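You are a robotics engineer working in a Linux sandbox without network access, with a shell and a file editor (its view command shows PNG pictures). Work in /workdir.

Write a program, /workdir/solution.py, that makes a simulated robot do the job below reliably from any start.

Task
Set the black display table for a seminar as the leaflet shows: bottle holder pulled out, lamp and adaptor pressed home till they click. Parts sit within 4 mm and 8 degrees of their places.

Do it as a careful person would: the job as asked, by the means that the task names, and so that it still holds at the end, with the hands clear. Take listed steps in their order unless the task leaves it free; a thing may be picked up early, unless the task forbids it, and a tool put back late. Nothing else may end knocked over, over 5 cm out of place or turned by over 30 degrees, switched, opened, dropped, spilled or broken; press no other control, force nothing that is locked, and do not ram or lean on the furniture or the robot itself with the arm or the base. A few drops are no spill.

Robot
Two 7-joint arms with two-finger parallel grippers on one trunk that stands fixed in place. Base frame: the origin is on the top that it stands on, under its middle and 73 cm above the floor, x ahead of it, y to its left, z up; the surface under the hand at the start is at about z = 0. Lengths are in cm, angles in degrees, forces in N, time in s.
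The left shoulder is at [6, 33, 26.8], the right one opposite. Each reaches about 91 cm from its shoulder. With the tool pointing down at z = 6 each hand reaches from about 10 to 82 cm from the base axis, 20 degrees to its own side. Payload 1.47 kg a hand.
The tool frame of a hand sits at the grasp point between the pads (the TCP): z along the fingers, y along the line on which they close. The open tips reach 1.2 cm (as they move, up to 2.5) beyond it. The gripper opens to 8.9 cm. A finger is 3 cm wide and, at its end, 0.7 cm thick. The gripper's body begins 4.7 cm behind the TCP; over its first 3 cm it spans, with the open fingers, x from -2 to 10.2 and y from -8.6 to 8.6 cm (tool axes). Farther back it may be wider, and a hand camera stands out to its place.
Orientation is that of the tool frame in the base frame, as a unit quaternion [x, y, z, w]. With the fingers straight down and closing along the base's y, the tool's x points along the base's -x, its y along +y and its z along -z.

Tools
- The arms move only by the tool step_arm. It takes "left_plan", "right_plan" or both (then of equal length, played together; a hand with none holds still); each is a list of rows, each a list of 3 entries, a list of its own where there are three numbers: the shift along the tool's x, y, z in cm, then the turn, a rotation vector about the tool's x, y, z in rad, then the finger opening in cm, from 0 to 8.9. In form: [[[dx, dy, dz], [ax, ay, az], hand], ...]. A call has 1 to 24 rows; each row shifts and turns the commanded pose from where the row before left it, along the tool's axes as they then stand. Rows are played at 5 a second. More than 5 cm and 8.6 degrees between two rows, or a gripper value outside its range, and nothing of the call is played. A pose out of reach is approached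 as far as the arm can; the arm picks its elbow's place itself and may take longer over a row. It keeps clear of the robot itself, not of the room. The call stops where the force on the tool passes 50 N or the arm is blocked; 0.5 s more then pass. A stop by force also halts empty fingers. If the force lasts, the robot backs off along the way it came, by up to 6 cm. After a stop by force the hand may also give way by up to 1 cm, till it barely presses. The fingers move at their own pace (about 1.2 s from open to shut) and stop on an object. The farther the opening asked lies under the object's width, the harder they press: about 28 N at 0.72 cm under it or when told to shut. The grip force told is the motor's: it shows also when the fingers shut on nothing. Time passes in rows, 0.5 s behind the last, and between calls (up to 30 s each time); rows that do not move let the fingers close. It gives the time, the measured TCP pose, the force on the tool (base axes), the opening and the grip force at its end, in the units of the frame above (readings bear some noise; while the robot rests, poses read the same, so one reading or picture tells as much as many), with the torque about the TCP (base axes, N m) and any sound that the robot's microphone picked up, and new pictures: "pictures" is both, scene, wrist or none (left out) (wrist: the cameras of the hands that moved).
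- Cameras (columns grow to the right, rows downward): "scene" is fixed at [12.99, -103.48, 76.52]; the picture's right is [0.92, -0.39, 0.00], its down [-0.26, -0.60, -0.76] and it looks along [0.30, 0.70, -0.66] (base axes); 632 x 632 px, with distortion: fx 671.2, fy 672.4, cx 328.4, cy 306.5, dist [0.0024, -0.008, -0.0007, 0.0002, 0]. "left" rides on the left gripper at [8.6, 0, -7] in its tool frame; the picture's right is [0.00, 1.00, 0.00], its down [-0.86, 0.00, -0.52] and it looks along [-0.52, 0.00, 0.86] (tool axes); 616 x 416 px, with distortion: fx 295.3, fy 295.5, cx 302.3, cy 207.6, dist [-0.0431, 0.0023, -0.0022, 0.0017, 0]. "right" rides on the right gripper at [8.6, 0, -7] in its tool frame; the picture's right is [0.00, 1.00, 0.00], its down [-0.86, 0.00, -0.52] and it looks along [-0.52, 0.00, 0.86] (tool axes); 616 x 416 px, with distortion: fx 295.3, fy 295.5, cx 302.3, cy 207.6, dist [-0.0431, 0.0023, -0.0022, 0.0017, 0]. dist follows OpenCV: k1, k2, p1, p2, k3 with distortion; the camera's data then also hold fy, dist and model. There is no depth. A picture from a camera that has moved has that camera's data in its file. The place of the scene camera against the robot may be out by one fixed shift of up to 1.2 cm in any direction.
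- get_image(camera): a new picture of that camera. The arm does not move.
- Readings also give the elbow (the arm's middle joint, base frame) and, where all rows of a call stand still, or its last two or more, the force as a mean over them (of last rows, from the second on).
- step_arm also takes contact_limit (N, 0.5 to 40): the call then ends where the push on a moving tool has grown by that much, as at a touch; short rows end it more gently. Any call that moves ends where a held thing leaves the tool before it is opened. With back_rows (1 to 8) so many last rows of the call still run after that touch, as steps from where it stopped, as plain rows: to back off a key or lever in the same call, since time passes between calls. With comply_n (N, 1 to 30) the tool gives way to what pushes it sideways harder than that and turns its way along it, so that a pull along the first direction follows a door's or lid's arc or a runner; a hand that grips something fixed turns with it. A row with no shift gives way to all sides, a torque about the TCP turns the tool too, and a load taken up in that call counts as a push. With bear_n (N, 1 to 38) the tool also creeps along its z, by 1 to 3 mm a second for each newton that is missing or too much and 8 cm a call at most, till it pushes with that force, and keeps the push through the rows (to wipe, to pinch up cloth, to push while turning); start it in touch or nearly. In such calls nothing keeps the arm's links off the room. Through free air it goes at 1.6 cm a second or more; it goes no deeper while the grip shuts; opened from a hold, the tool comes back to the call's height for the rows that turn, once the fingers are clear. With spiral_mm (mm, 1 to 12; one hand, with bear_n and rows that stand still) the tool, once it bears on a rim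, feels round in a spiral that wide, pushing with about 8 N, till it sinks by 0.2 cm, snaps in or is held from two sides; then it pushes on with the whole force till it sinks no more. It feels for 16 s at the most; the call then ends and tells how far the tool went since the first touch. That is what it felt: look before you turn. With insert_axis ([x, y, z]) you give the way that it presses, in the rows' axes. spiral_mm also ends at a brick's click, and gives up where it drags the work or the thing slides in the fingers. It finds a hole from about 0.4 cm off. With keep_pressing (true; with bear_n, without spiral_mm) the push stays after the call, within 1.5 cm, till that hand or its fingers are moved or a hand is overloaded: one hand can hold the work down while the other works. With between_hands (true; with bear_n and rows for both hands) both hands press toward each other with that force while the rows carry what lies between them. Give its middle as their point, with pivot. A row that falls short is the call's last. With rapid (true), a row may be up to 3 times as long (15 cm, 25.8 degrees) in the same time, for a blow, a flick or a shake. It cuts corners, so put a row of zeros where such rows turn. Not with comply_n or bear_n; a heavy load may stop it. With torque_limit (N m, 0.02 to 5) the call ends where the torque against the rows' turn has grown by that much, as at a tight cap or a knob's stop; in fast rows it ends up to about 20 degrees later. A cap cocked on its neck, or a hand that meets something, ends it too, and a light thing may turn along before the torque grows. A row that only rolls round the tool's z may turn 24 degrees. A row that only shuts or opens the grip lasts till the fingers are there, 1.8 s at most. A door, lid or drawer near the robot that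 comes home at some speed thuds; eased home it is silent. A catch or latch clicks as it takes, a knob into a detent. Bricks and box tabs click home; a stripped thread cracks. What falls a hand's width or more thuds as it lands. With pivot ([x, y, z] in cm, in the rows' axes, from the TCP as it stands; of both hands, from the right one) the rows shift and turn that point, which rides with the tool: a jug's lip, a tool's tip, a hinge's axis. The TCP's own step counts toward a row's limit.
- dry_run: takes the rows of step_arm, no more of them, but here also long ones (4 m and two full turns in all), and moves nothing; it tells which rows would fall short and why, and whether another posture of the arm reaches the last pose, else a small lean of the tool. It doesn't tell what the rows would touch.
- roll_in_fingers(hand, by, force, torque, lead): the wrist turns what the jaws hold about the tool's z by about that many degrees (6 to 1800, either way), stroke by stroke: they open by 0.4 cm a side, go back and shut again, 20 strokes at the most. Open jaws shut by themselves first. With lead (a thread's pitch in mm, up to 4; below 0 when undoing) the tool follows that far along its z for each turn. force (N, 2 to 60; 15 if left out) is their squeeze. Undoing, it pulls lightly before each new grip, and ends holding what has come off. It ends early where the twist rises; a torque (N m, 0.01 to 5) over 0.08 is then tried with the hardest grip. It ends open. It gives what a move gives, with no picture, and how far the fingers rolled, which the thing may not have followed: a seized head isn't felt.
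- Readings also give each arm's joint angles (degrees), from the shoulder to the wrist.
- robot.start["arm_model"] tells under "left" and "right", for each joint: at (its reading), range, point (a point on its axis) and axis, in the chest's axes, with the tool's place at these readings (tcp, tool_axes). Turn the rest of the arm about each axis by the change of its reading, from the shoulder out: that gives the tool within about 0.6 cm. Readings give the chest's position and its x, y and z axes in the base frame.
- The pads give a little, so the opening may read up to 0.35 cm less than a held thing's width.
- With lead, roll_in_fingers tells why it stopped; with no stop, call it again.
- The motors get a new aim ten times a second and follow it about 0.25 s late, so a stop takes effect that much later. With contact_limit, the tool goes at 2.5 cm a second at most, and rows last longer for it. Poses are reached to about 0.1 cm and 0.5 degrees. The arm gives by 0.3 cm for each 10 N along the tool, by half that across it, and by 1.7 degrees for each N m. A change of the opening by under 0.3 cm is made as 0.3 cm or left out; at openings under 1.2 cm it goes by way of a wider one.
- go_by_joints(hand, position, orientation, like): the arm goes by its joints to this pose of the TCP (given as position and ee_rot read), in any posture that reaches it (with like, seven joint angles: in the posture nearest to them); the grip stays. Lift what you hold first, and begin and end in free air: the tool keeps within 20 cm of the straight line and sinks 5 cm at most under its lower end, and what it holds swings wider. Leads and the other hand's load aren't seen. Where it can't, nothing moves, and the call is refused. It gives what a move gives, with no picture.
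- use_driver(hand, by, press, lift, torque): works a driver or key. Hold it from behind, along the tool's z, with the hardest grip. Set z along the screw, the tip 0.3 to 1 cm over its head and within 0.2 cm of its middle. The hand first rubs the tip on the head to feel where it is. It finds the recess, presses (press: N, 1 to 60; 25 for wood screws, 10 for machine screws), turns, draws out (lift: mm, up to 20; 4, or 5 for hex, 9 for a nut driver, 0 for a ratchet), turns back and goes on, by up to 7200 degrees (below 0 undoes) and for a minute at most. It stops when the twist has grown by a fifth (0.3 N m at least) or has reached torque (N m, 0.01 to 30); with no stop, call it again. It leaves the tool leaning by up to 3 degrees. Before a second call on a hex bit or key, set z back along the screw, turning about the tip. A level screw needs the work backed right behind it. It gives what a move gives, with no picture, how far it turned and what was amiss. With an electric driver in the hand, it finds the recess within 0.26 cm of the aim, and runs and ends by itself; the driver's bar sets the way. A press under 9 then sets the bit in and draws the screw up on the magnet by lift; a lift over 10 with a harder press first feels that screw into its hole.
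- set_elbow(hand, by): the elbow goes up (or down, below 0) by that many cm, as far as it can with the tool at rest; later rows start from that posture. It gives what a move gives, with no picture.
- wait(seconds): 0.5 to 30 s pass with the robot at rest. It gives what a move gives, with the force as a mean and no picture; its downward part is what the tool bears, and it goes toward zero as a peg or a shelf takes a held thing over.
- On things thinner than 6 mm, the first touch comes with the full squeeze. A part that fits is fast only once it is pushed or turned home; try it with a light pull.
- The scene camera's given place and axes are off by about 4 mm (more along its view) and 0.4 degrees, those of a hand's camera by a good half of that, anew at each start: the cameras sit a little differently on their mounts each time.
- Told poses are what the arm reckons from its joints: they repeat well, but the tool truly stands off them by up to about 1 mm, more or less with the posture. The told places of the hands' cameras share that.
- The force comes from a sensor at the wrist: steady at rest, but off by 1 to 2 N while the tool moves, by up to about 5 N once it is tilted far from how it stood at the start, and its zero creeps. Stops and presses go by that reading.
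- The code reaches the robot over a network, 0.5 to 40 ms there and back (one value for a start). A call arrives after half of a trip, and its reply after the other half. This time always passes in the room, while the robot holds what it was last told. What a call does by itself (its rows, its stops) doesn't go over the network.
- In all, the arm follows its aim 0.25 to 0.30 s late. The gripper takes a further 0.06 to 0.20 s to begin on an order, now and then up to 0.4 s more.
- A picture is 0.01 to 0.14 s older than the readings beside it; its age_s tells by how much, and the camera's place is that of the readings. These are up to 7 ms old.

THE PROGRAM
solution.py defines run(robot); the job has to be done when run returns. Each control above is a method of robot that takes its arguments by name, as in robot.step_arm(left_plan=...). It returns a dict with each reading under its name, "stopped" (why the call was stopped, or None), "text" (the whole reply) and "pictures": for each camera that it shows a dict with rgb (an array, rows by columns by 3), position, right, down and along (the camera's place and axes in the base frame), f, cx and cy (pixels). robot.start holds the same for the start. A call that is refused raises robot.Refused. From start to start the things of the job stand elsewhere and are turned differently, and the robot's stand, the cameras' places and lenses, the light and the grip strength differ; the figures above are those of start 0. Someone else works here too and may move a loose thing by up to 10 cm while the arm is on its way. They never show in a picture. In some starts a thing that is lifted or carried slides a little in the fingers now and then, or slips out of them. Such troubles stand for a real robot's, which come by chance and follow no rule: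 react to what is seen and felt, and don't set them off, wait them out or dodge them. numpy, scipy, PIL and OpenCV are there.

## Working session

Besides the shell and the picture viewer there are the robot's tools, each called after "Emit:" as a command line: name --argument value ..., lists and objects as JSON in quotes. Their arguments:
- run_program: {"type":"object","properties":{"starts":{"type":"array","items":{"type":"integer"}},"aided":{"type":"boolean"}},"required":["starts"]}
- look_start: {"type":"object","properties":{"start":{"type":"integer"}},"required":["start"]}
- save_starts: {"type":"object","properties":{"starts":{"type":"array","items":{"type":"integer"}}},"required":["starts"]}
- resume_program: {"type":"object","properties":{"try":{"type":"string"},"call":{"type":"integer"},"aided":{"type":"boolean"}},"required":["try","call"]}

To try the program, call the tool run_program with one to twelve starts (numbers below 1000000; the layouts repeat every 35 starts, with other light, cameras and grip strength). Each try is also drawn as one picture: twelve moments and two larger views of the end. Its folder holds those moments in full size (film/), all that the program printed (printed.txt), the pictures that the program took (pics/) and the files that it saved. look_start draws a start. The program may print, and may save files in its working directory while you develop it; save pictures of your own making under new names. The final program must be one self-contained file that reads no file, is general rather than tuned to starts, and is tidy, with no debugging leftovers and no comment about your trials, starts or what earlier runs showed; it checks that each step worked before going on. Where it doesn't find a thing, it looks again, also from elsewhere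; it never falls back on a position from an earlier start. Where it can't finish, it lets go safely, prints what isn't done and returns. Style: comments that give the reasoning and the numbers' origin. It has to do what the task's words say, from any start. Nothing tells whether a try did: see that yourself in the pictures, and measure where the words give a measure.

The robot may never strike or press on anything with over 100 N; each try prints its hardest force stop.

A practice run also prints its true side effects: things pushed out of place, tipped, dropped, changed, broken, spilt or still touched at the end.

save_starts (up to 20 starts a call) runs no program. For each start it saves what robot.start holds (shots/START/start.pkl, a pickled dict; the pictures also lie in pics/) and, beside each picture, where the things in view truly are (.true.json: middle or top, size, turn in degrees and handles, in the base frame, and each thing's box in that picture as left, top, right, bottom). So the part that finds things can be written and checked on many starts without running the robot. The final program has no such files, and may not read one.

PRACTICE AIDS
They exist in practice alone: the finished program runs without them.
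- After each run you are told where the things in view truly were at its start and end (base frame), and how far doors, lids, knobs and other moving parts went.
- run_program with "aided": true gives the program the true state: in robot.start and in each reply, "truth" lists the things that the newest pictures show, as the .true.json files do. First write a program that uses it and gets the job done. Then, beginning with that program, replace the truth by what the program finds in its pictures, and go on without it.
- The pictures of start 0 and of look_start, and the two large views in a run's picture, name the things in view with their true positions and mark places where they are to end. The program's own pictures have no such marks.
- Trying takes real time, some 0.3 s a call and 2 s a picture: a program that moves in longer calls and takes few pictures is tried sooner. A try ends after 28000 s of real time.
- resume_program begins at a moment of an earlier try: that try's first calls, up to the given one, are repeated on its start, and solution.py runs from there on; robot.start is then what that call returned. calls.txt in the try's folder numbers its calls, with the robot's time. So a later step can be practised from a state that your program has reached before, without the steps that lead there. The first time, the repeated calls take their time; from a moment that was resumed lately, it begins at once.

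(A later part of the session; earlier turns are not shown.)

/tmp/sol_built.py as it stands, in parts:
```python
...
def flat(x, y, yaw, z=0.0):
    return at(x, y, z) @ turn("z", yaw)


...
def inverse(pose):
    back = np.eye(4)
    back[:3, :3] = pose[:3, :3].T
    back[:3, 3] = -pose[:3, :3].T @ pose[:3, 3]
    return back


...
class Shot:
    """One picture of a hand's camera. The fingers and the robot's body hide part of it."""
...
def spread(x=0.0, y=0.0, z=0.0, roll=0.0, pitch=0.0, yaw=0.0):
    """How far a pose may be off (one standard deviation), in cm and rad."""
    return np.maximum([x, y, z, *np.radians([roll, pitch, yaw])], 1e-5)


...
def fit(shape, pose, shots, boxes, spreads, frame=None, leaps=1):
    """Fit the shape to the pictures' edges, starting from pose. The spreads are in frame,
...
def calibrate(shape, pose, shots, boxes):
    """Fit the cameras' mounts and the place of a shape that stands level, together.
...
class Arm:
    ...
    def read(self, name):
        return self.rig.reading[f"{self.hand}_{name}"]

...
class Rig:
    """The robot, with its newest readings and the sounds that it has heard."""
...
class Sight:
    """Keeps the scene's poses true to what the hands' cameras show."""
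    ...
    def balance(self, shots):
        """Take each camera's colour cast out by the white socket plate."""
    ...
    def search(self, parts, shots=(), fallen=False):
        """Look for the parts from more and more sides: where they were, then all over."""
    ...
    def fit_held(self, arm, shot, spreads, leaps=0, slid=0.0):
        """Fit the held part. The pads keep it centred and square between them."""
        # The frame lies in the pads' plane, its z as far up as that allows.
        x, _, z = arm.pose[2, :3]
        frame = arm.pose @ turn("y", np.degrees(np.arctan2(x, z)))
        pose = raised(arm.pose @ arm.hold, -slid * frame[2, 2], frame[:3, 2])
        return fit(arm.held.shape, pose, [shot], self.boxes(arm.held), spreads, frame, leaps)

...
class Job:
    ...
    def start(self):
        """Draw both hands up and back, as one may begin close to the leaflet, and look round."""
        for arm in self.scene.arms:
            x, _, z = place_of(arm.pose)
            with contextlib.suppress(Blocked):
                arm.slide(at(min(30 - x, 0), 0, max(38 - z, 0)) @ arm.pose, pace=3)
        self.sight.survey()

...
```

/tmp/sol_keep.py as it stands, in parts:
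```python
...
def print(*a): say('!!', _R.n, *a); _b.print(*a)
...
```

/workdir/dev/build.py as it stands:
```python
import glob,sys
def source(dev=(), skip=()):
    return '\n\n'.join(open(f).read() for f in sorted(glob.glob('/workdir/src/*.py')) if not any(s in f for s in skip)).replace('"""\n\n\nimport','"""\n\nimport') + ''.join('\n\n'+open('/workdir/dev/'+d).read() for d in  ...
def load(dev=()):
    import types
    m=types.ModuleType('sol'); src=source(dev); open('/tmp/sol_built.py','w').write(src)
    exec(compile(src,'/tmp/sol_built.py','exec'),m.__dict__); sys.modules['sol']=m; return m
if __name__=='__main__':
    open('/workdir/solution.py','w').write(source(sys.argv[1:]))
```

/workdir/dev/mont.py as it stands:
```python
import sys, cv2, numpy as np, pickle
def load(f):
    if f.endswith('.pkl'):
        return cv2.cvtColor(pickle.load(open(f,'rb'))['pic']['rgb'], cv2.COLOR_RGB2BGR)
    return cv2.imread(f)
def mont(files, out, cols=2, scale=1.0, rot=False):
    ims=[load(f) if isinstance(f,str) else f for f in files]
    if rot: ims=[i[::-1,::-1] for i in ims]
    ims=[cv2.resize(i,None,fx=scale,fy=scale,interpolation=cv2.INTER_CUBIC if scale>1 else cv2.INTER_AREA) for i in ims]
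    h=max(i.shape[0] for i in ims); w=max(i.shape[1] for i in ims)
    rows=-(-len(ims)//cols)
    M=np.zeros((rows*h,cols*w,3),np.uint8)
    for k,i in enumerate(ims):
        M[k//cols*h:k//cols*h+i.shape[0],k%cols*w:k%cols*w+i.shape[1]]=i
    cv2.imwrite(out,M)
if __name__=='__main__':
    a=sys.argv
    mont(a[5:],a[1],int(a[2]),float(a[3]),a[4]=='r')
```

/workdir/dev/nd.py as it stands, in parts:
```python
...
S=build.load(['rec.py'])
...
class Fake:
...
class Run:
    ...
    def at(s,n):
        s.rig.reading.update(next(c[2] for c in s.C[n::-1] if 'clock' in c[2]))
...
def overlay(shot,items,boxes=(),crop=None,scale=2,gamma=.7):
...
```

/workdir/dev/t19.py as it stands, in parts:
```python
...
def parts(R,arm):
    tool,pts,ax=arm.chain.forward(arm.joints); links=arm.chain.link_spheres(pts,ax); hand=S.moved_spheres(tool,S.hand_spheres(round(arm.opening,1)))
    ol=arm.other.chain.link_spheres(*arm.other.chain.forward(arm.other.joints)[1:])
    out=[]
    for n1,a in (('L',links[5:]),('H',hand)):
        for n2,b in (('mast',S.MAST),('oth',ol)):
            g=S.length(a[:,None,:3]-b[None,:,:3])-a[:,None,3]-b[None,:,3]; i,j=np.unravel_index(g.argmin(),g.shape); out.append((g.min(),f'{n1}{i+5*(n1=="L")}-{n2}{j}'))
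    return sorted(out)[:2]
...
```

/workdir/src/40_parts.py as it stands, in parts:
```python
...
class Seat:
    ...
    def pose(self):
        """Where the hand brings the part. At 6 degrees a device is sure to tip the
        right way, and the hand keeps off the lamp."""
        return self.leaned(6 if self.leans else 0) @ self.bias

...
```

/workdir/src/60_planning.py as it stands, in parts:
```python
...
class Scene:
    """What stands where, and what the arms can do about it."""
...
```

```bash
cd /workdir/dev && export OMP_NUM_THREADS=1 OPENBLAS_NUM_THREADS=1 && cat > o610.py <<'E'
from nd import *
d='/workdir/runs/036_start610/pics/'
st=pickle.load(open('/workdir/shots/15/start.pkl','rb')); rig=S.Rig(Fake(st)); sc=S.Scene(rig); si=S.Sight(sc)
j0=json.load(open(d+'000_left.json'))
def told(j):
    T=S.at(*j['position']); T[:3,:3]=S.Rotation.from_matrix(np.column_stack([j['right'],j['down'],j['along']])).as_matrix(); return T
M=S.at(*S.LENS); M[:3,:3]=np.column_stack([[0,1,0],np.cross(S.GAZE,[0,1,0]),S.GAZE])
def shot(n,op):
    j=json.load(open(d+'%03d_left.json'%n)); j['rgb']=cv2.imread(d+'%03d_left.png'%n)[...,::-1].copy()
    t=S.Shot(j,rig.arms['left'].camera,told(j)@S.inverse(M),op,np.zeros((0,4))); t.n=n; return t
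shots=[shot(n,8.9) for n in (14,61,65,69,73,78)]
sc.table.pose=S.calibrate(sc.table.shape,S.flat(29.7,-1.95,0),shots,[]); print(sc.table.pose[:3,3],rig.arms['left'].camera.error[:3,3]); si.balance(shots)
head=sc.parts['lamp head']; s=shot(346,2.5); P=S.flat(23.2,-20.6,-59,1)
f=S.fit(head.shape,P,[s],[],S.spread(.05,.05,yaw=1)); hold=S.inverse(s.tool)@f.pose; print(f.support,hold[:3,3],hold[:3,0])
class A: pass
a=A(); a.held=head; a.hold=hold
tilt=lambda P:np.degrees(np.arcsin(P[2,0]))
ims=[]
for n in (346,353,357,361):
    s=shot(n,2.5); a.pose=s.tool; out=[]
    firm=si.fit_held(a,s,S.spread(.02,.02,.02))
    for p in (1,2,3):
        f=max((si.fit_held(a,s,S.spread(.05,.02,.4,pitch=p),2,dn) for dn in (0,.8,1.6,2.4)),key=lambda f:f.support*(f.count>15))
        out.append('%.2f/%d t%.1f dz%.2f'%(f.support,f.count,tilt(f.pose),f.pose[2,3]-firm.pose[2,3]))
    print(n,'%.2f t%.1f'%(firm.support,tilt(firm.pose)),out); ims.append(overlay(s,[(head.shape,firm.pose,(0,0,255)),(head.shape,f.pose,(0,255,0))],scale=3,gamma=1)[620:,780:1080])
cv2.imwrite('/workdir/v/a.png',np.hstack(ims))
E
python3 o610.py
```

```text
[29.64 -1.95  0.  ] [-0.06 -0.03 -0.15]
0.6244258950328984 [-4.    0.04 -0.9 ] [0.71 0.01 0.71]
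346 0.64 t-0.0 ['0.74/40 t0.5 dz-0.37', '0.70/39 t0.4 dz-0.22', '0.72/41 t0.8 dz-0.42']
353 0.73 t0.3 ['0.74/42 t0.6 dz-0.19', '0.74/51 t3.7 dz-0.79', '0.75/57 t3.7 dz-0.90']
357 0.75 t0.3 ['0.75/45 t1.5 dz-0.69', '0.75/55 t3.3 dz-0.68', '0.75/45 t2.4 dz-0.67']
361 0.76 t0.1 ['0.77/48 t1.3 dz-0.76', '0.78/55 t3.0 dz-0.84', '0.78/57 t3.3 dz-0.83']
```

View /workdir/v/a.png

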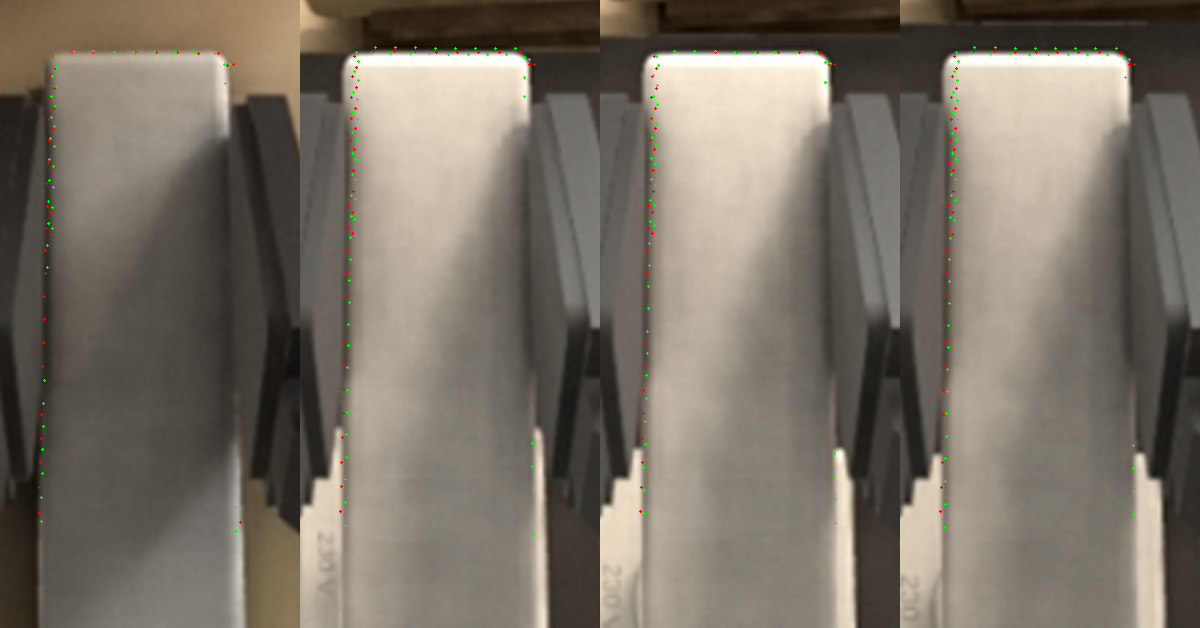

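```bash
cd /workdir && python3 dev/build.py && cp solution.py final_v3.py && diff final_v2.py final_v3.py
```

```text
777,779c777,780
<     def stands_alone(self):
<         """A thin part topples out of its stand, and so does the adaptor on its two pins."""
<         return not (self.is_thin or REST in self.floors)
---
>     def would_topple(self):
>         """Whether it would, if it were stood on a bare surface. A thin part does, and so does
>         the adaptor on its two pins, where it lay and the hand has to leave it aslant."""
>         return self.is_thin or (REST in self.floors and self.pose is not None and self.stance is not self.stances[0])
951c952,953
<     ledge is how far before its seat the table's top is bare, to try its length on."""
---
>     ledge is how far before its seat the table's top is bare, to try its length on.
>     The hand brings the part turned by bias."""
953,954c955,956
<     def __init__(self, part, base, home, depth, clicks=False, leans=False, ledge=0.0):
<         self.part, self.base, self.home = part, base, home
---
>     def __init__(self, part, base, home, depth, clicks=False, leans=False, ledge=0.0, bias=np.eye(4)):
>         self.part, self.base, self.home, self.bias = part, base, home, bias
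973c975
<         return self.leaned(6 if self.leans else 0)
---
>         return self.leaned(6 if self.leans else 0) @ self.bias
1011a1014,1016
>     # The lamp head stays as it is pressed on, and both its weight and the push lower its free end.
>     # So that end is brought 1.5 degrees high, within the 2.4 degrees of play in its socket.
>     lifted = at(HUB) @ turn("y", 1.5) @ at(-HUB)
1014c1019
<               Seat(parts["lamp head"], post, flat(0, 0, -90, 8.3) @ at(-HUB, 0, 0), 1.2, clicks=True),
---
>               Seat(parts["lamp head"], post, flat(0, 0, -90, 8.3) @ at(-HUB), 1.2, clicks=True, bias=lifted),
1660c1665
<         if upright and not part.stands_alone:
---
>         if upright and part.would_topple:
1702c1707
<         if part.stance is not part.stances[0] or not part.stands_alone:
---
>         if part.stance is not part.stances[0]:
```

Emit:
run_program --starts '[612,613,614,615,616,617,618,619,620,621,622,623]' --aided false

```text
start 612: the program ran to its end; ended at 883 s after 574 calls; force stops 0; side effects: none; picture: runs/039_start612/film.png
truly, at the start (base frame, cm): small bottle middle [11.4, 8.2, 8.3], turned 45.0 degrees; display tablet middle [31.1, -34.6, 8.1], turned -7.0 degrees; phone middle [30.6, -39.3, 8.2], turned -7.0 degrees; board marker middle [30.3, 36.5, 7.1], turned -77.0 degrees; board marker middle [31.7, 30.6, 7.1], turned -77.0 degrees; pen block middle [3.6, -12.9, 2.2], turned -152.0 degrees; lamp post middle [40.7, 32.5, 9.7], turned -77.0 degrees; lamp head middle [15.7, -21.4, 1.0], turned -58.0 degrees; mains adaptor middle [12.8, 22.1, 3.0], turned 177.0 degrees; leaflet middle [46.8, -3.6, 20.0], turned -95.0 degrees; display table bottle holder middle [25.5, 16.4, 5.0],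 slid to 0.0 (shut 0.0, open 8.6); marker board middle [35.6, 34.4, 1.8], turned -77.0 degrees; adaptor rest middle [13.9, -7.6, 1.3], turned -90.0 degrees; model table middle [17.1, 48.5, 2.7], turned -90.0 degrees
truly, at the end (base frame, cm): small bottle middle [15.6, 16.4, 9.5], turned 98.0 degrees; display tablet middle [18.9, -3.4, 11.2], turned 90.0 degrees; phone middle [19.1, -20.3, 11.5], turned 90.0 degrees; board marker middle [29.6, 6.6, 11.4], turned 170.0 degrees; board marker middle [29.6, 3.3, 11.4], turned 13.0 degrees; pen block middle [29.6, 5.0, 6.9], turned 90.0 degrees; lamp post middle [29.6, -24.3, 12.7], turned 0.0 degrees; lamp head middle [29.6, -18.7, 21.1], turned -90.0 degrees; mains adaptor middle [30.1, -12.0, 8.3], turned 90.0 degrees
truly, parts that move: display table bottle holder slides from 0 (shut) to 86 (open) mm: 0 at the start, 0 to 86 on the way, 86 at the end

start 613: the program ran to its end; ended at 818 s after 534 calls; force stops 0; side effects: none; picture: runs/039_start613/film.png
truly, at the start (base frame, cm): small bottle middle [9.9, 3.0, 8.3], turned -22.0 degrees; display tablet middle [32.2, -54.8, 8.1], turned -7.0 degrees; phone middle [31.6, -59.5, 8.2], turned -7.0 degrees; board marker middle [39.7, 22.9, 7.1], turned -101.0 degrees; board marker middle [38.6, 17.0, 7.1], turned -101.0 degrees; pen block middle [19.2, -36.1, 2.2], turned 124.0 degrees; lamp post middle [47.6, 15.0, 9.7], turned -101.0 degrees; lamp head middle [18.0, -47.8, 1.0], turned 3.0 degrees; leaflet middle [55.7, -19.1, 20.0], turned -84.0 degrees; display table bottle holder middle [35.5, -3.6, 5.0], slid to 0.0 (shut 0.0, open 8.6); marker board middle [43.7, 18.8, 1.8], turned -101.0 degrees; adaptor rest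 middle [23.9, -27.6, 1.3], turned -90.0 degrees; device block middle [31.9, -57.2, 1.5], turned -97.0 degrees; model table middle [27.2, 28.4, 2.7], turned -90.0 degrees; model table rest middle [27.4, 33.1, 1.4], turned -90.0 degrees; model star base middle [44.2, 36.9, 2.2], turned -90.0 degrees
truly, at the end (base frame, cm): small bottle middle [25.8, -3.4, 9.5], turned -49.0 degrees; display tablet middle [28.9, -23.5, 11.2], turned 90.0 degrees; phone middle [29.1, -40.5, 11.5], turned 90.0 degrees; board marker middle [39.7, -13.4, 11.4], turned -41.0 degrees; board marker middle [39.7, -16.7, 11.4], turned 4.0 degrees; pen block middle [39.7, -15.1, 6.9], turned -90.0 degrees; lamp post middle [39.6, -44.3, 12.7], turned 0.0 degrees; lamp head middle [39.6, -38.7, 21.0], turned -90.0 degrees; mains adaptor middle [40.1, -32.2, 8.3], turned -90.0 degrees
truly, parts that move: display table bottle holder slides from 0 (shut) to 86 (open) mm: 0 at the start, 0 to 86 on the way, 84.3 at the end
Trouble: the pen block is no longer where it was

start 614: the program ran to its end; ended at 751 s after 479 calls; force stops 0; side effects: none; picture: runs/039_start614/film.png
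truly, at the start (base frame, cm): small bottle middle [21.8, 40.7, 8.3], turned -175.0 degrees; display tablet middle [31.8, -30.6, 8.1], turned -1.0 degrees; phone middle [31.8, -35.4, 8.2], turned -1.0 degrees; board marker middle [36.3, 39.5, 7.1], turned -75.0 degrees; board marker middle [37.9, 33.7, 7.1], turned -75.0 degrees; pen block middle [18.7, 25.2, 2.2], turned -2.0 degrees; lamp post middle [46.8, 35.9, 9.7], turned -75.0 degrees; lamp head middle [8.1, -14.7, 1.0], turned 65.0 degrees; mains adaptor middle [18.2, 13.3, 3.0], turned 18.0 degrees; leaflet middle [51.2, -1.7, 20.0], turned -92.0 degrees; marker board middle [41.7, 37.6, 1.8], turned -75.0 degrees; model table middle [22.2, 53.4, 2.7], turned -90.0 degrees; model star base middle [39.2, 61.9, 2.2], turned -90.0 degrees; display table bottle holder middle [30.5, 21.4, 5.0], slid to 0.0 (shut 0.0, open 8.6); model table rest middle [22.4, 58.1, 1.4], turned -90.0 degrees; model bottle middle [26.8, 66.4, 3.5], turned -90.0 degrees
truly, at the end (base frame, cm): small bottle middle [20.3, 21.4, 9.5], turned 129.0 degrees; display tablet middle [23.9, 1.5, 11.2], turned 90.0 degrees; phone middle [24.1, -15.3, 11.5], turned 90.0 degrees; board marker middle [34.7, 11.6, 11.4], turned 135.0 degrees; board marker middle [34.6, 8.3, 11.4], turned 9.0 degrees; pen block middle [34.6, 9.9, 6.9], turned 90.0 degrees; lamp post middle [34.6, -19.3, 12.7], turned -90.0 degrees; lamp head middle [34.6, -13.7, 21.0], turned -90.0 degrees; mains adaptor middle [35.1, -7.0, 8.3], turned 90.0 degrees
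truly, parts that move: display table bottle holder slides from 0 (shut) to 86 (open) mm: 0 at the start, 0 to 86 on the way, 86 at the end

start 615: the program ran to its end; ended at 735 s after 503 calls; force stops 0; side effects: none; picture: runs/039_start615/film.png
truly, at the start (base frame, cm): small bottle middle [21.2, 15.7, 8.3], turned 19.0 degrees; display tablet middle [38.4, -49.6, 8.1], turned 10.0 degrees; phone middle [39.3, -54.3, 8.2], turned 10.0 degrees; board marker middle [38.1, 18.8, 7.1], turned -65.0 degrees; board marker middle [40.6, 13.4, 7.1], turned -65.0 degrees; pen block middle [18.4, 5.4, 2.2], turned -103.0 degrees; lamp post middle [49.1, 17.1, 9.7], turned -65.0 degrees; lamp head middle [7.2, -23.5, 1.0], turned -4.0 degrees; mains adaptor middle [23.3, -46.0, 3.0], turned 110.0 degrees; leaflet middle [50.7, -14.8, 20.0], turned -89.0 degrees; device block middle [38.9, -52.0, 1.5], turned -80.0 degrees; display table bottle holder middle [30.5, 1.4, 5.0], slid to 0.0 (shut 0.0, open 8.6); adaptor rest middle [18.9, -22.6, 1.3], turned -90.0 degrees; marker board middle [43.7, 17.9, 1.8], turned -65.0 degrees
truly, at the end (base frame, cm): small bottle middle [20.4, 1.6, 9.5], turned -12.0 degrees; display tablet middle [23.9, -18.4, 11.3], turned 90.0 degrees; phone middle [24.1, -35.4, 11.5], turned 90.0 degrees; board marker middle [34.6, -8.5, 11.4], turned -158.0 degrees; board marker middle [34.6, -11.8, 11.4], turned 30.0 degrees; pen block middle [34.6, -10.1, 6.9], turned 90.0 degrees; lamp post middle [34.6, -39.3, 12.7], turned 0.0 degrees; lamp head middle [34.7, -33.7, 21.0], turned -90.0 degrees; mains adaptor middle [35.1, -27.1, 8.3], turned -90.0 degrees
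truly, parts that move: display table bottle holder slides from 0 (shut) to 86 (open) mm: 0 at the start, 0 to 86 on the way, 86 at the end

start 616: the program ran to its end; ended at 764 s after 511 calls; force stops 0; side effects: none; picture: runs/039_start616/film.png
truly, at the start (base frame, cm): small bottle middle [13.6, 11.8, 8.3], turned 77.0 degrees; display tablet middle [37.6, -47.2, 8.1], turned -5.0 degrees; phone middle [37.2, -51.9, 8.2], turned -5.0 degrees; board marker middle [40.1, 19.8, 7.1], turned -83.0 degrees; board marker middle [40.9, 13.9, 7.1], turned -83.0 degrees; pen block middle [24.5, 12.8, 2.2], turned 104.0 degrees; lamp post middle [50.0, 14.9, 9.7], turned -83.0 degrees; lamp head middle [16.5, -34.8, 1.0], turned 96.0 degrees; mains adaptor middle [21.1, -12.1, 3.0], turned 145.0 degrees; leaflet middle [51.9, -13.2, 20.0], turned -90.0 degrees; display table bottle holder middle [30.5, 1.4, 5.0], slid to 0.0 (shut 0.0, open 8.6); marker board middle [45.2, 17.3, 1.8], turned -83.0 degrees; device block middle [37.4, -49.6, 1.5], turned -95.0 degrees; adaptor rest middle [18.9, -22.6, 1.3], turned -90.0 degrees; model table middle [22.2, 33.4, 2.7], turned -90.0 degrees; model star base middle [39.2, 41.9, 2.2], turned -90.0 degrees
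truly, at the end (base frame, cm): small bottle middle [20.4, 1.6, 9.5], turned 53.0 degrees; display tablet middle [23.9, -18.7, 11.2], turned 90.0 degrees; phone middle [24.1, -35.5, 11.5], turned 90.0 degrees; board marker middle [34.6, -8.4, 11.4], turned -171.0 degrees; board marker middle [34.7, -11.7, 11.4], turned 4.0 degrees; pen block middle [34.6, -10.1, 6.9], turned 90.0 degrees; lamp post middle [34.6, -39.3, 12.7], turned 0.0 degrees; lamp head middle [34.6, -33.7, 21.1], turned -90.0 degrees; mains adaptor middle [35.1, -27.2, 8.3], turned -90.0 degrees
truly, parts that move: display table bottle holder slides from 0 (shut) to 86 (open) mm: 0 at the start, 0 to 86 on the way, 86 at the end

start 617: the program ran to its end; ended at 799 s after 537 calls; force stops 0; side effects: none; picture: runs/039_start617/film.png
truly, at the start (base frame, cm): small bottle middle [18.1, 14.3, 8.3], turned 126.0 degrees; display tablet middle [29.4, -33.9, 8.1], turned -17.0 degrees; phone middle [28.0, -38.4, 8.2], turned -17.0 degrees; board marker middle [47.4, 39.9, 7.1], turned -121.0 degrees; board marker middle [44.3, 34.8, 7.1], turned -121.0 degrees; pen block middle [16.1, 3.1, 2.2], turned -10.0 degrees; lamp post middle [52.1, 29.8, 9.7], turned -121.0 degrees; lamp head middle [13.1, -19.9, 1.0], turned 180.0 degrees; mains adaptor middle [14.9, -9.5, 3.0], turned 111.0 degrees; display table bottle holder middle [35.5, 16.4, 5.0], slid to 0.0 (shut 0.0, open 8.6); leaflet middle [56.7, 2.6, 20.0], turned -90.0 degrees; marker board middle [49.8, 34.7, 1.8], turned -121.0 degrees; model table middle [27.2, 48.4, 2.7], turned -90.0 degrees; adaptor rest middle [23.9, -7.6, 1.3], turned -90.0 degrees; model table rest middle [27.4, 53.1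, 1.4], turned -90.0 degrees; model star base middle [44.2, 56.9, 2.2], turned -90.0 degrees
truly, at the end (base frame, cm): small bottle middle [25.3, 16.4, 9.5], turned -79.0 degrees; display tablet middle [28.9, -3.4, 11.3], turned 90.0 degrees; phone middle [29.1, -20.4, 11.5], turned 90.0 degrees; board marker middle [39.7, 6.5, 11.4], turned -88.0 degrees; board marker middle [39.6, 3.2, 11.4], turned -32.0 degrees; pen block middle [39.6, 4.9, 6.9], turned -90.0 degrees; lamp post middle [39.6, -24.3, 12.7], turned 0.0 degrees; lamp head middle [39.6, -18.7, 21.0], turned -90.0 degrees; mains adaptor middle [40.1, -12.2, 8.3], turned 90.0 degrees
truly, parts that move: display table bottle holder slides from 0 (shut) to 86 (open) mm: 0 at the start, 0 to 86 on the way, 86 at the end
Trouble: the pen block is no longer where it was

start 618: the program ran to its end; ended at 678 s after 444 calls; force stops 0; side effects: none; picture: runs/039_start618/film.png
truly, at the start (base frame, cm): small bottle middle [55.0, 14.3, 8.3], turned 137.0 degrees; display tablet middle [25.0, -55.4, 8.1], turned 0.0 degrees; phone middle [25.0, -60.2, 8.2], turned 0.0 degrees; board marker middle [34.7, 13.3, 7.1], turned -78.0 degrees; board marker middle [35.9, 7.4, 7.1], turned -78.0 degrees; pen block middle [9.9, -5.4, 2.2], turned -28.0 degrees; lamp post middle [44.9, 9.1, 9.7], turned -78.0 degrees; lamp head middle [17.8, -39.0, 1.0], turned 55.0 degrees; mains adaptor middle [25.2, -20.5, 3.0], turned 158.0 degrees; leaflet middle [56.7, -22.9, 20.0], turned -90.0 degrees; display table bottle holder middle [35.5, -3.6, 5.0], slid to 0.0 (shut 0.0, open 8.6); marker board middle [39.9, 11.1, 1.8], turned -78.0 degrees; adaptor rest middle [23.9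, -27.6, 1.3], turned -90.0 degrees; model table middle [27.2, 28.5, 2.7], turned -90.0 degrees; model table rest middle [27.4, 33.2, 1.4], turned -90.0 degrees; model star base middle [44.1, 36.9, 2.2], turned -90.0 degrees
truly, at the end (base frame, cm): small bottle middle [25.6, -3.7, 9.5], turned 115.0 degrees; display tablet middle [28.9, -23.7, 11.2], turned 90.0 degrees; phone middle [29.1, -40.6, 11.5], turned 90.0 degrees; board marker middle [39.6, -13.4, 11.4], turned -169.0 degrees; board marker middle [39.6, -16.7, 11.4], turned 13.0 degrees; pen block middle [39.6, -15.0, 6.9], turned -90.0 degrees; lamp post middle [39.6, -44.3, 12.7], turned 90.0 degrees; lamp head middle [39.6, -38.7, 21.1], turned -90.0 degrees; mains adaptor middle [40.1, -32.2, 8.3], turned 90.0 degrees
truly, parts that move: display table bottle holder slides from 0 (shut) to 86 (open) mm: 0 at the start, 0 to 86 on the way, 86 at the end

start 619: the program ran to its end; ended at 835 s after 554 calls; force stops 0; side effects: none; picture: runs/039_start619/film.png
truly, at the start (base frame, cm): small bottle middle [26.1, 22.4, 8.3], turned 27.0 degrees; display tablet middle [27.9, -30.3, 8.1], turned -5.0 degrees; phone middle [27.5, -35.0, 8.2], turned -5.0 degrees; board marker middle [40.6, 40.1, 7.1], turned -70.0 degrees; board marker middle [42.7, 34.5, 7.1], turned -70.0 degrees; pen block middle [17.6, 13.1, 2.2], turned 50.0 degrees; lamp post middle [51.4, 37.4, 9.7], turned -70.0 degrees; lamp head middle [18.4, -18.8, 1.0], turned -166.0 degrees; mains adaptor middle [13.9, 2.1, 3.0], turned -88.0 degrees; marker board middle [46.1, 38.7, 1.8], turned -70.0 degrees; leaflet middle [56.1, 0.6, 20.0], turned -83.0 degrees; display table bottle holder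 middle [35.5, 16.4, 5.0], slid to 0.0 (shut 0.0, open 8.6); model table middle [27.1, 48.5, 2.7], turned -90.0 degrees; model star base middle [44.1, 56.9, 2.2], turned -90.0 degrees; model table rest middle [27.4, 53.2, 1.4], turned -90.0 degrees; model bottle middle [31.8, 61.4, 3.5], turned -90.0 degrees
truly, at the end (base frame, cm): small bottle middle [25.5, 16.3, 9.5], turned -120.0 degrees; display tablet middle [28.9, -3.5, 11.2], turned 90.0 degrees; phone middle [29.1, -20.4, 11.5], turned 90.0 degrees; board marker middle [39.7, 6.5, 11.4], turned 140.0 degrees; board marker middle [39.6, 3.2, 11.4], turned 22.0 degrees; pen block middle [39.6, 4.9, 6.9], turned -90.0 degrees; lamp post middle [39.6, -24.3, 12.7], turned -90.0 degrees; lamp head middle [39.6, -18.7, 21.0], turned -90.0 degrees; mains adaptor middle [40.1, -12.2, 8.3], turned -90.0 degrees
truly, parts that move: display table bottle holder slides from 0 (shut) to 86 (open) mm: 0 at the start, 0 to 86 on the way, 86 at the end
Trouble: the left arm did not arrive: stopped (left hand): the held thing left the tool; the commanded pose is now the measured one

start 620: the program ran to its end; ended at 741 s after 494 calls; force stops 0; side effects: none; picture: runs/039_start620/film.png
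truly, at the start (base frame, cm): small bottle middle [19.6, 3.3, 8.3], turned 169.0 degrees; display tablet middle [32.7, -35.1, 8.1], turned 0.0 degrees; phone middle [32.7, -39.8, 8.2], turned 0.0 degrees; board marker middle [41.4, 36.9, 7.1], turned -88.0 degrees; board marker middle [41.6, 30.9, 7.1], turned -88.0 degrees; pen block middle [20.5, 23.5, 2.2], turned 98.0 degrees; lamp post middle [50.8, 31.1, 9.7], turned -88.0 degrees; lamp head middle [26.5, -22.4, 1.0], turned -110.0 degrees; mains adaptor middle [14.5, -5.1, 3.0], turned 13.0 degrees; leaflet middle [56.8, 0.5, 20.0], turned -94.0 degrees; display table bottle holder middle [35.5, 16.4, 5.0], slid to 0.0 (shut 0.0, open 8.6); adaptor rest middle [23.9, -7.6, 1.3], turned -90.0 degrees; marker board middle [46.2, 33.9, 1.8], turned -88.0 degrees; device block middle [32.7, -37.5, 1.5], turned -90.0 degrees; model table middle [27.1, 48.5, 2.7], turned -90.0 degrees
truly, at the end (base frame, cm): small bottle middle [25.6, 16.4, 9.5], turned 148.0 degrees; display tablet middle [28.9, -3.7, 11.2], turned 90.0 degrees; phone middle [29.1, -20.5, 11.5], turned 90.0 degrees; board marker middle [39.5, 6.5, 11.4], turned 123.0 degrees; board marker middle [39.6, 3.3, 11.4], turned 4.0 degrees; pen block middle [39.5, 4.9, 6.9], turned -90.0 degrees; lamp post middle [39.6, -24.3, 12.7], turned 1.0 degrees; lamp head middle [39.6, -18.7, 21.1], turned -89.0 degrees; mains adaptor middle [40.1, -12.1, 8.3], turned 90.0 degrees
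truly, parts that move: display table bottle holder slides from 0 (shut) to 86 (open) mm: 0 at the start, 0 to 86 on the way, 86 at the end

start 621: the program ran to its end; ended at 773 s after 506 calls; force stops 0; side effects: none; picture: runs/039_start621/film.png
truly, at the start (base frame, cm): small bottle middle [21.0, 8.4, 8.3], turned 3.0 degrees; display tablet middle [30.8, -33.7, 8.1], turned 11.0 degrees; phone middle [31.7, -38.3, 8.2], turned 11.0 degrees; board marker middle [43.5, 39.7, 7.1], turned -77.0 degrees; board marker middle [44.8, 33.8, 7.1], turned -77.0 degrees; pen block middle [19.2, -4.1, 2.2], turned -41.0 degrees; lamp post middle [53.9, 35.7, 9.7], turned -77.0 degrees; lamp head middle [13.4, -16.2, 1.0], turned 46.0 degrees; mains adaptor middle [26.8, -7.9, 3.8], turned -85.0 degrees; leaflet middle [58.0, 0.1, 20.0], turned -90.0 degrees; display table bottle holder middle [35.5, 16.4, 5.0], slid to 0.0 (shut 0.0, open 8.6); adaptor rest middle [26.8, -7.9, 1.3], turned -85.0 degrees; marker board middle [48.8, 37.6, 1.8], turned -77.0 degrees; model table middle [27.2, 48.4, 2.7], turned -90.0 degrees
truly, at the end (base frame, cm): small bottle middle [25.3, 16.4, 9.5], turned 124.0 degrees; display tablet middle [28.9, -3.5, 11.2], turned 90.0 degrees; phone middle [29.1, -20.5, 11.5], turned 90.0 degrees; board marker middle [39.6, 6.5, 11.4], turned 134.0 degrees; board marker middle [39.6, 3.3, 11.4], turned 13.0 degrees; pen block middle [39.6, 4.9, 6.9], turned 91.0 degrees; lamp post middle [39.6, -24.3, 12.7], turned -90.0 degrees; lamp head middle [39.6, -18.7, 21.0], turned -90.0 degrees; mains adaptor middle [40.1, -12.2, 8.3], turned -90.0 degrees
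truly, parts that move: display table bottle holder slides from 0 (shut) to 86 (open) mm: 0 at the start, 0 to 86 on the way, 86 at the end
Trouble: the pen block is no longer where it was

start 622: the program ran to its end; ended at 942 s after 587 calls; force stops 0; side effects: none; picture: runs/039_start622/film.png
truly, at the start (base frame, cm): small bottle middle [19.6, 17.6, 8.3], turned 168.0 degrees; display tablet middle [28.8, -38.6, 8.1], turned 15.0 degrees; phone middle [30.0, -43.2, 8.2], turned 15.0 degrees; board marker middle [36.7, 31.0, 7.1], turned -55.0 degrees; board marker middle [40.1, 26.1, 7.1], turned -55.0 degrees; pen block middle [21.6, -5.1, 2.2], turned 160.0 degrees; lamp post middle [47.8, 31.2, 9.7], turned -55.0 degrees; lamp head middle [18.6, -21.9, 1.0], turned -159.0 degrees; leaflet middle [52.2, -6.3, 20.0], turned -86.0 degrees; display table bottle holder middle [30.5, 11.4, 5.0], slid to 0.0 (shut 0.0, open 8.6); adaptor rest middle [18.9, -12.6, 1.3], turned -90.0 degrees; marker board middle [42.3, 31.1, 1.8], turned -55.0 degrees; device block middle [29.4, -40.9, 1.5], turned -75.0 degrees; model table middle [22.2, 43.4, 2.7], turned -90.0 degrees
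truly, at the end (base frame, cm): small bottle middle [20.6, 11.4, 9.5], turned 176.0 degrees; display tablet middle [23.9, -8.7, 11.3], turned 90.0 degrees; phone middle [24.1, -25.5, 11.5], turned 90.0 degrees; board marker middle [34.7, 1.6, 11.4], turned -176.0 degrees; board marker middle [34.6, -1.7, 11.4], turned 32.0 degrees; pen block middle [34.6, -0.1, 6.9], turned 90.0 degrees; lamp post middle [34.6, -29.3, 12.7], turned 0.0 degrees; lamp head middle [34.6, -23.7, 21.0], turned -90.0 degrees; mains adaptor middle [35.1, -17.0, 8.4], turned 90.0 degrees
truly, parts that move: display table bottle holder slides from 0 (shut) to 86 (open) mm: 0 at the start, 0 to 86 on the way, 86 at the end
Trouble: the adaptor is no longer where it was

start 623: the program ran to its end; ended at 661 s after 437 calls; force stops 0; side effects: none; picture: runs/039_start623/film.png
truly, at the start (base frame, cm): small bottle middle [22.5, 31.1, 8.3], turned 158.0 degrees; display tablet middle [41.9, -34.2, 8.1], turned 14.0 degrees; phone middle [43.0, -38.8, 8.2], turned 14.0 degrees; board marker middle [31.7, 35.8, 7.1], turned -94.0 degrees; board marker middle [31.3, 29.8, 7.1], turned -94.0 degrees; pen block middle [23.7, 5.9, 2.2], turned -19.0 degrees; lamp post middle [40.5, 29.0, 9.7], turned -94.0 degrees; mains adaptor middle [11.5, 0.9, 3.0], turned -3.0 degrees; display table bottle holder middle [35.5, 16.4, 5.0], slid to 0.0 (shut 0.0, open 8.6); leaflet middle [58.4, -3.2, 20.0], turned -90.0 degrees; marker board middle [36.2, 32.3, 1.8], turned -94.0 degrees; model table middle [27.2, 48.4, 2.7], turned -90.0 degrees; adaptor rest middle [23.9, -7.6, 1.3], turned -90.0 degrees; model table rest middle [27.4, 53.1, 1.4], turned -90.0 degrees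; model star base middle [44.2, 56.9, 2.2], turned -90.0 degrees; device block middle [42.5, -36.6, 1.5], turned -76.0 degrees
truly, at the end (base frame, cm): small bottle middle [25.5, 16.3, 9.5], turned 162.0 degrees; display tablet middle [28.9, -3.5, 11.2], turned 90.0 degrees; phone middle [29.1, -20.5, 11.5], turned 90.0 degrees; board marker middle [39.5, 3.3, 11.4], turned 9.0 degrees; lamp post middle [39.6, -24.3, 12.7], turned -90.0 degrees; lamp head middle [39.6, -18.7, 21.1], turned -90.0 degrees; mains adaptor middle [40.1, -12.0, 8.3], turned -90.0 degrees
truly, parts that move: display table bottle holder slides from 0 (shut) to 86 (open) mm: 0 at the start, 0 to 86 on the way, 86 at the end
```

```bash
cd /workdir; grep -h "check bottle holder" runs/03[2-5]_*/log.txt | awk 'NR%2==0' | sed -E 's/.*True ([^ ]*) /\1 /' | tr '\n' ';' | cut -c1-1800; python3 - <<'E'
import cv2,numpy as np,glob
ims=[]
for r in ('039_start623','036_start603'):
    fs=sorted(glob.glob(f'/workdir/runs/{r}/pics/*.png'))[-3:]
    ims.append(np.vstack([cv2.imread(f) for f in fs]))
cv2.imwrite('/workdir/v/a.png',np.hstack(ims))
E
```

```text
0.61/98 [-8.54, 18.58, 0.0];0.85/88 [-8.6, 18.38, 0.0];0.83/92 [-8.68, 18.42, -0.0];0.78/98 [-8.51, 18.31, 0.0];0.83/88 [-8.6, 18.44, 0.0];0.78/94 [-8.54, 18.42, -0.0];0.85/90 [-8.66, 18.41, 0.0];0.85/88 [-8.68, 18.37, 0.0];0.85/98 [-8.61, 18.52, 0.0];0.83/88 [-8.56, 18.41, 0.0];0.63/88 [-8.39, 18.32, -0.0];0.85/94 [-8.71, 18.41, 0.0];0.77/98 [-8.53, 18.32, 0.0];0.83/90 [-8.59, 18.47, 0.0];0.78/95 [-8.54, 18.39, -0.0];0.82/88 [-8.45, 18.41, 0.0];0.90/86 [-8.66, 18.43, 0.0];0.73/92 [-8.56, 18.45, 0.0];0.80/98 [-8.55, 18.51, 0.0];0.84/88 [-8.79, 18.31, 0.0];0.64/86 [-8.4, 18.41, 0.0];0.87/19 [0.08, 18.45, 0.0];0.72/34 [-0.09, 18.33, 0.0];0.64/34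 [-0.1, 18.3, -0.0];0.68/34 [-0.0, 18.31, -0.0];0.64/34 [-0.14, 18.25, 0.0];0.78/34 [-0.03, 18.34, -0.0];0.62/34 [-0.14, 18.3, 0.0];0.88/19 [0.09, 18.36, -0.0];0.58/34 [-0.16, 18.3, 0.0];0.67/34 [-0.03, 18.31, 0.0];0.68/19 [0.06, 18.44, -0.0];0.81/19 [0.1, 18.51, 0.0];0.65/34 [-0.09, 18.32, 0.0];0.71/19 [0.06, 18.45, 0.0];0.81/19 [0.08, 18.38, -0.0];0.87/21 [-0.03, 18.41, 0.0];0.89/20 [0.03, 18.48, 0.0];
```

View /workdir/v/a.png

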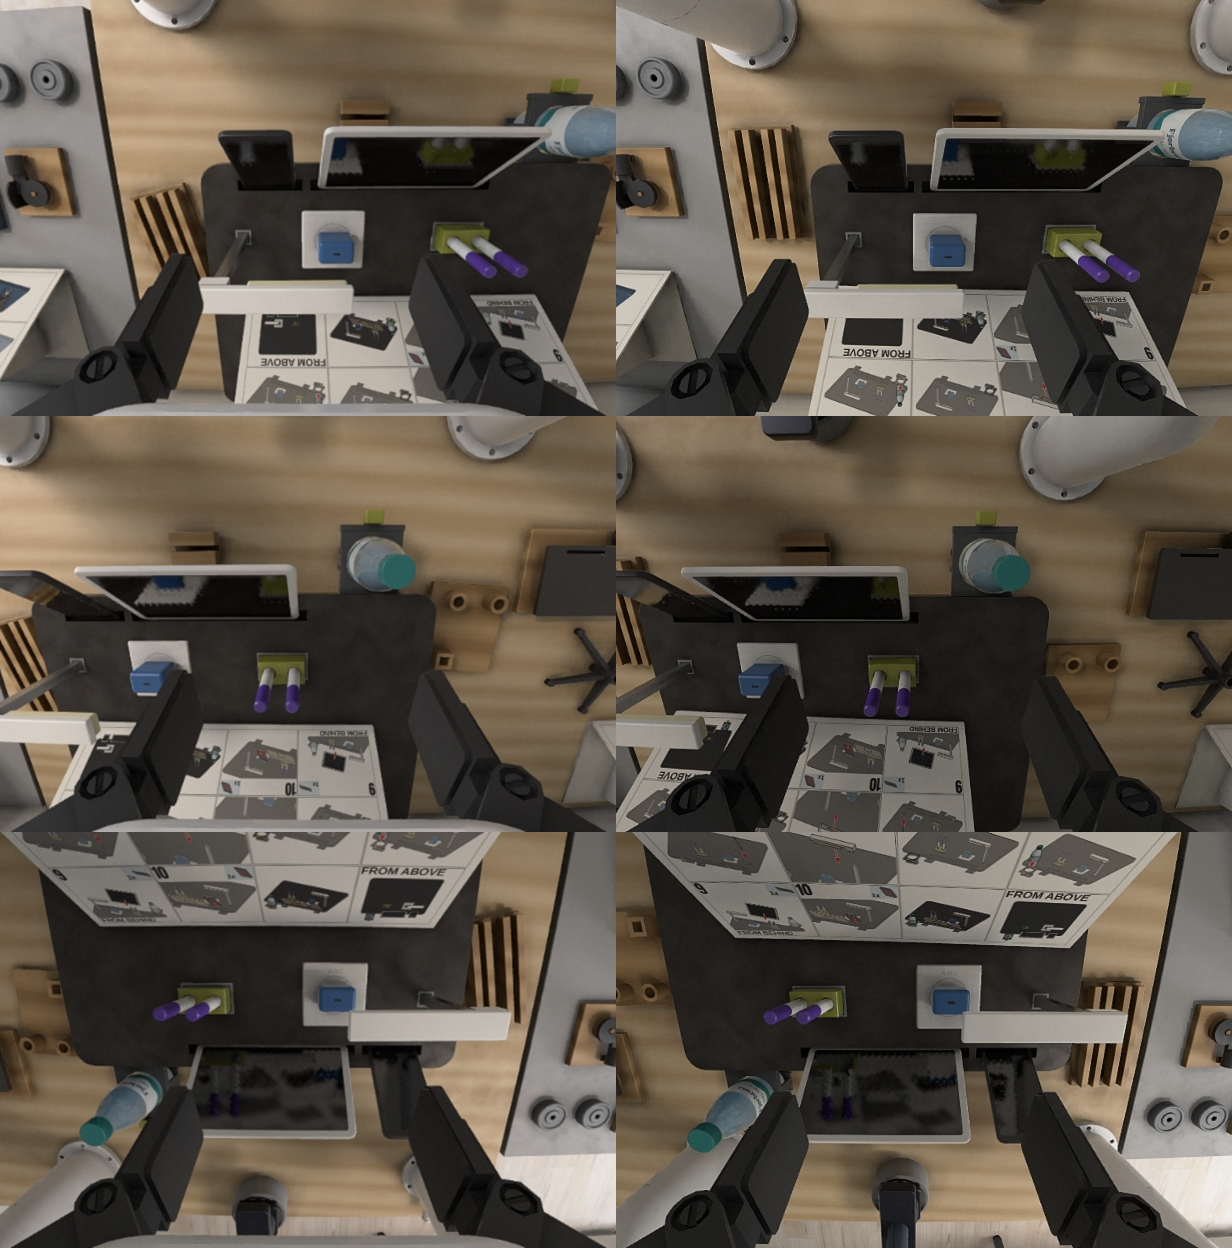

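```bash
cd /workdir/dev && export OMP_NUM_THREADS=1 OPENBLAS_NUM_THREADS=1 && cat > bot.py <<'E'
from nd import *
import re
rows=[]
for d in sorted(glob.glob('/workdir/runs/'+sys.argv[1])):
    try: log=open(d+'/log.txt').read()
    except: continue
    if 'JUDGE' not in log or '== bottle' not in log: continue
    chk=re.findall(r'check bottle holder True \S+ (\[-8[^\]]*\])',log)
    sec=log.split('== bottle')[-1].split('== tablet')[0]
    sh=re.findall(r'shift (\[.*?\]) (\S+)',sec); off=re.findall(r'insert True off (\[.*\])',sec)
    j=re.search(r'bott (\[.*?\])',log.split('JUDGE')[1])
    if not (chk and sh and j and off): continue
    c=np.array(eval(chk[-1]))[:2]-[-8.6,18.35]; s=np.array(eval(sh[-1][0]))[:2]; e=np.array(eval(j[1]))[:2]-[-4.2,18.35]
    rows.append([*c,*s,*(c+s),*e]); print(d[-12:],np.array(rows[-1]),sh[-1][1],'SP' if 'SPIRAL' in sec else '')
A=np.array(rows); print('check shift sum final'); print(A.mean(0),A.std(0)); print(np.corrcoef(A.T)[6:].round(2))
E
python3 bot.py '03[1-5]_*' | tail -55
```

```text
032_start351 [ 0.06  0.23 -0.02 -0.08  0.04  0.15  0.1   0.25] 0.68/41 
032_start353 [0.   0.03 0.1  0.03 0.1  0.06 0.   0.15] 0.68/39 
032_start358 [-0.08  0.07  0.15 -0.02  0.07  0.05  0.1   0.15] 0.87/45 
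032_start359 [ 0.09 -0.04  0.    0.    0.09 -0.04 -0.1  -0.05] 0.93/6 
032_start361 [ 0.    0.09  0.09 -0.08  0.09  0.01  0.1   0.05] 0.84/37 
032_start362 [ 0.06  0.07 -0.03  0.02  0.03  0.09  0.    0.25] 0.82/42 
032_start364 [-0.06  0.06  0.    0.   -0.06  0.06 -0.1   0.25] 1.00/10 
032_start369 [-0.08  0.02  0.05 -0.04 -0.03 -0.02  0.   -0.05] 0.76/22 
032_start371 [-0.01  0.17  0.1  -0.01  0.09  0.16 -0.1   0.05] 0.81/39 
032_start377 [ 0.04  0.06  0.    0.    0.04  0.06  0.1  -0.15] 1.00/7 
032_start382 [ 0.21 -0.03 -0.16  0.11  0.05  0.08  0.   -0.05] 0.92/41 
033_start358 [-0.11  0.06  0.21 -0.03  0.1   0.03  0.1   0.05] 0.86/44 
033_start359 [ 0.07 -0.03  0.    0.    0.07 -0.03  0.1   0.05] 0.89/14 
033_start361 [ 0.01  0.12  0.01 -0.1   0.02  0.02 -0.1   0.25] 0.87/35 
033_start362 [0.06 0.04 0.   0.06 0.06 0.1  0.   0.05] 0.73/43 
033_start374 [ 0.15  0.06 -0.17  0.11 -0.02  0.17  0.    0.25] 0.69/41 
033_start400 [-0.06  0.08  0.08 -0.01  0.02  0.07 -0.1   0.05] 0.79/47 
033_start403 [0.04 0.1  0.   0.   0.04 0.1  0.   0.05] 0.00/0 
033_start405 [ 0.05  0.16 -0.01  0.02  0.04  0.18  0.   -0.05] 0.87/41 
033_start411 [-0.19 -0.04  0.    0.   -0.19 -0.04  0.    0.25] 1.00/9 
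033_start417 [ 0.2   0.06 -0.19  0.09  0.01  0.15  0.   -0.05] 0.91/41 
033_start419 [ 0.02  0.05 -0.06 -0.02 -0.04  0.03  0.    0.05] 0.58/39 
033_start424 [-0.03  0.07  0.    0.   -0.03  0.07  0.    0.05] 0.99/14 
034_start425 [-0.08  0.08  0.05  0.07 -0.03  0.15 -0.2   0.05] 0.87/27 
034_start426 [0.05 0.05 0.   0.   0.05 0.05 0.1  0.05] 1.00/8 
034_start427 [-0.09 -0.03  0.13  0.09  0.04  0.06 -0.1   0.05] 0.45/39 
034_start428 [ 0.01  0.07 -0.04  0.03 -0.03  0.1  -0.1   0.05] 0.77/45 
034_start430 [-0.16  0.07  0.19  0.05  0.03  0.12  0.   -0.15] 0.82/41 
034_start432 [ 0.08  0.   -0.03  0.09  0.05  0.09 -0.1   0.05] 0.77/39 
034_start434 [-0.15  0.06  0.    0.   -0.15  0.06  0.    0.15] 1.00/10 
034_start436 [-0.03  0.12  0.   -0.08 -0.03  0.04  0.   -0.15] 0.67/41 
034_start441 [ 0.13  0.11 -0.09 -0.06  0.04  0.05 -0.1   0.15] 0.69/41 
034_start443 [ 0.13  0.1  -0.14  0.01 -0.01  0.11  0.   -0.15] 0.89/47 
034_start450 [-0.03  0.07 -0.01 -0.04 -0.04  0.03  0.2   0.05] 0.88/31 
034_start452 [ 0.24  0.1  -0.15  0.09  0.09  0.19  0.   -0.05] 0.70/37 
035_start487 [ 0.17 -0.01 -0.08  0.06  0.09  0.05  0.    0.05] 0.77/41 
035_start522 [ 0.18  0.02 -0.13  0.15  0.05  0.17 -0.1  -0.05] 0.89/43 
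035_start557 [ 0.16  0.09 -0.19  0.07 -0.03  0.16  0.1  -0.15] 0.91/41 
check shift sum final
[ 0.03  0.06 -0.01  0.02  0.02  0.08 -0.01  0.05] [0.11 0.06 0.1  0.06 0.06 0.06 0.08 0.12]
[[ 0.02  0.09  0.02 -0.28  0.07 -0.18  1.   -0.11]
 [-0.24  0.06  0.13 -0.24 -0.2  -0.18 -0.11  1.  ]]
```

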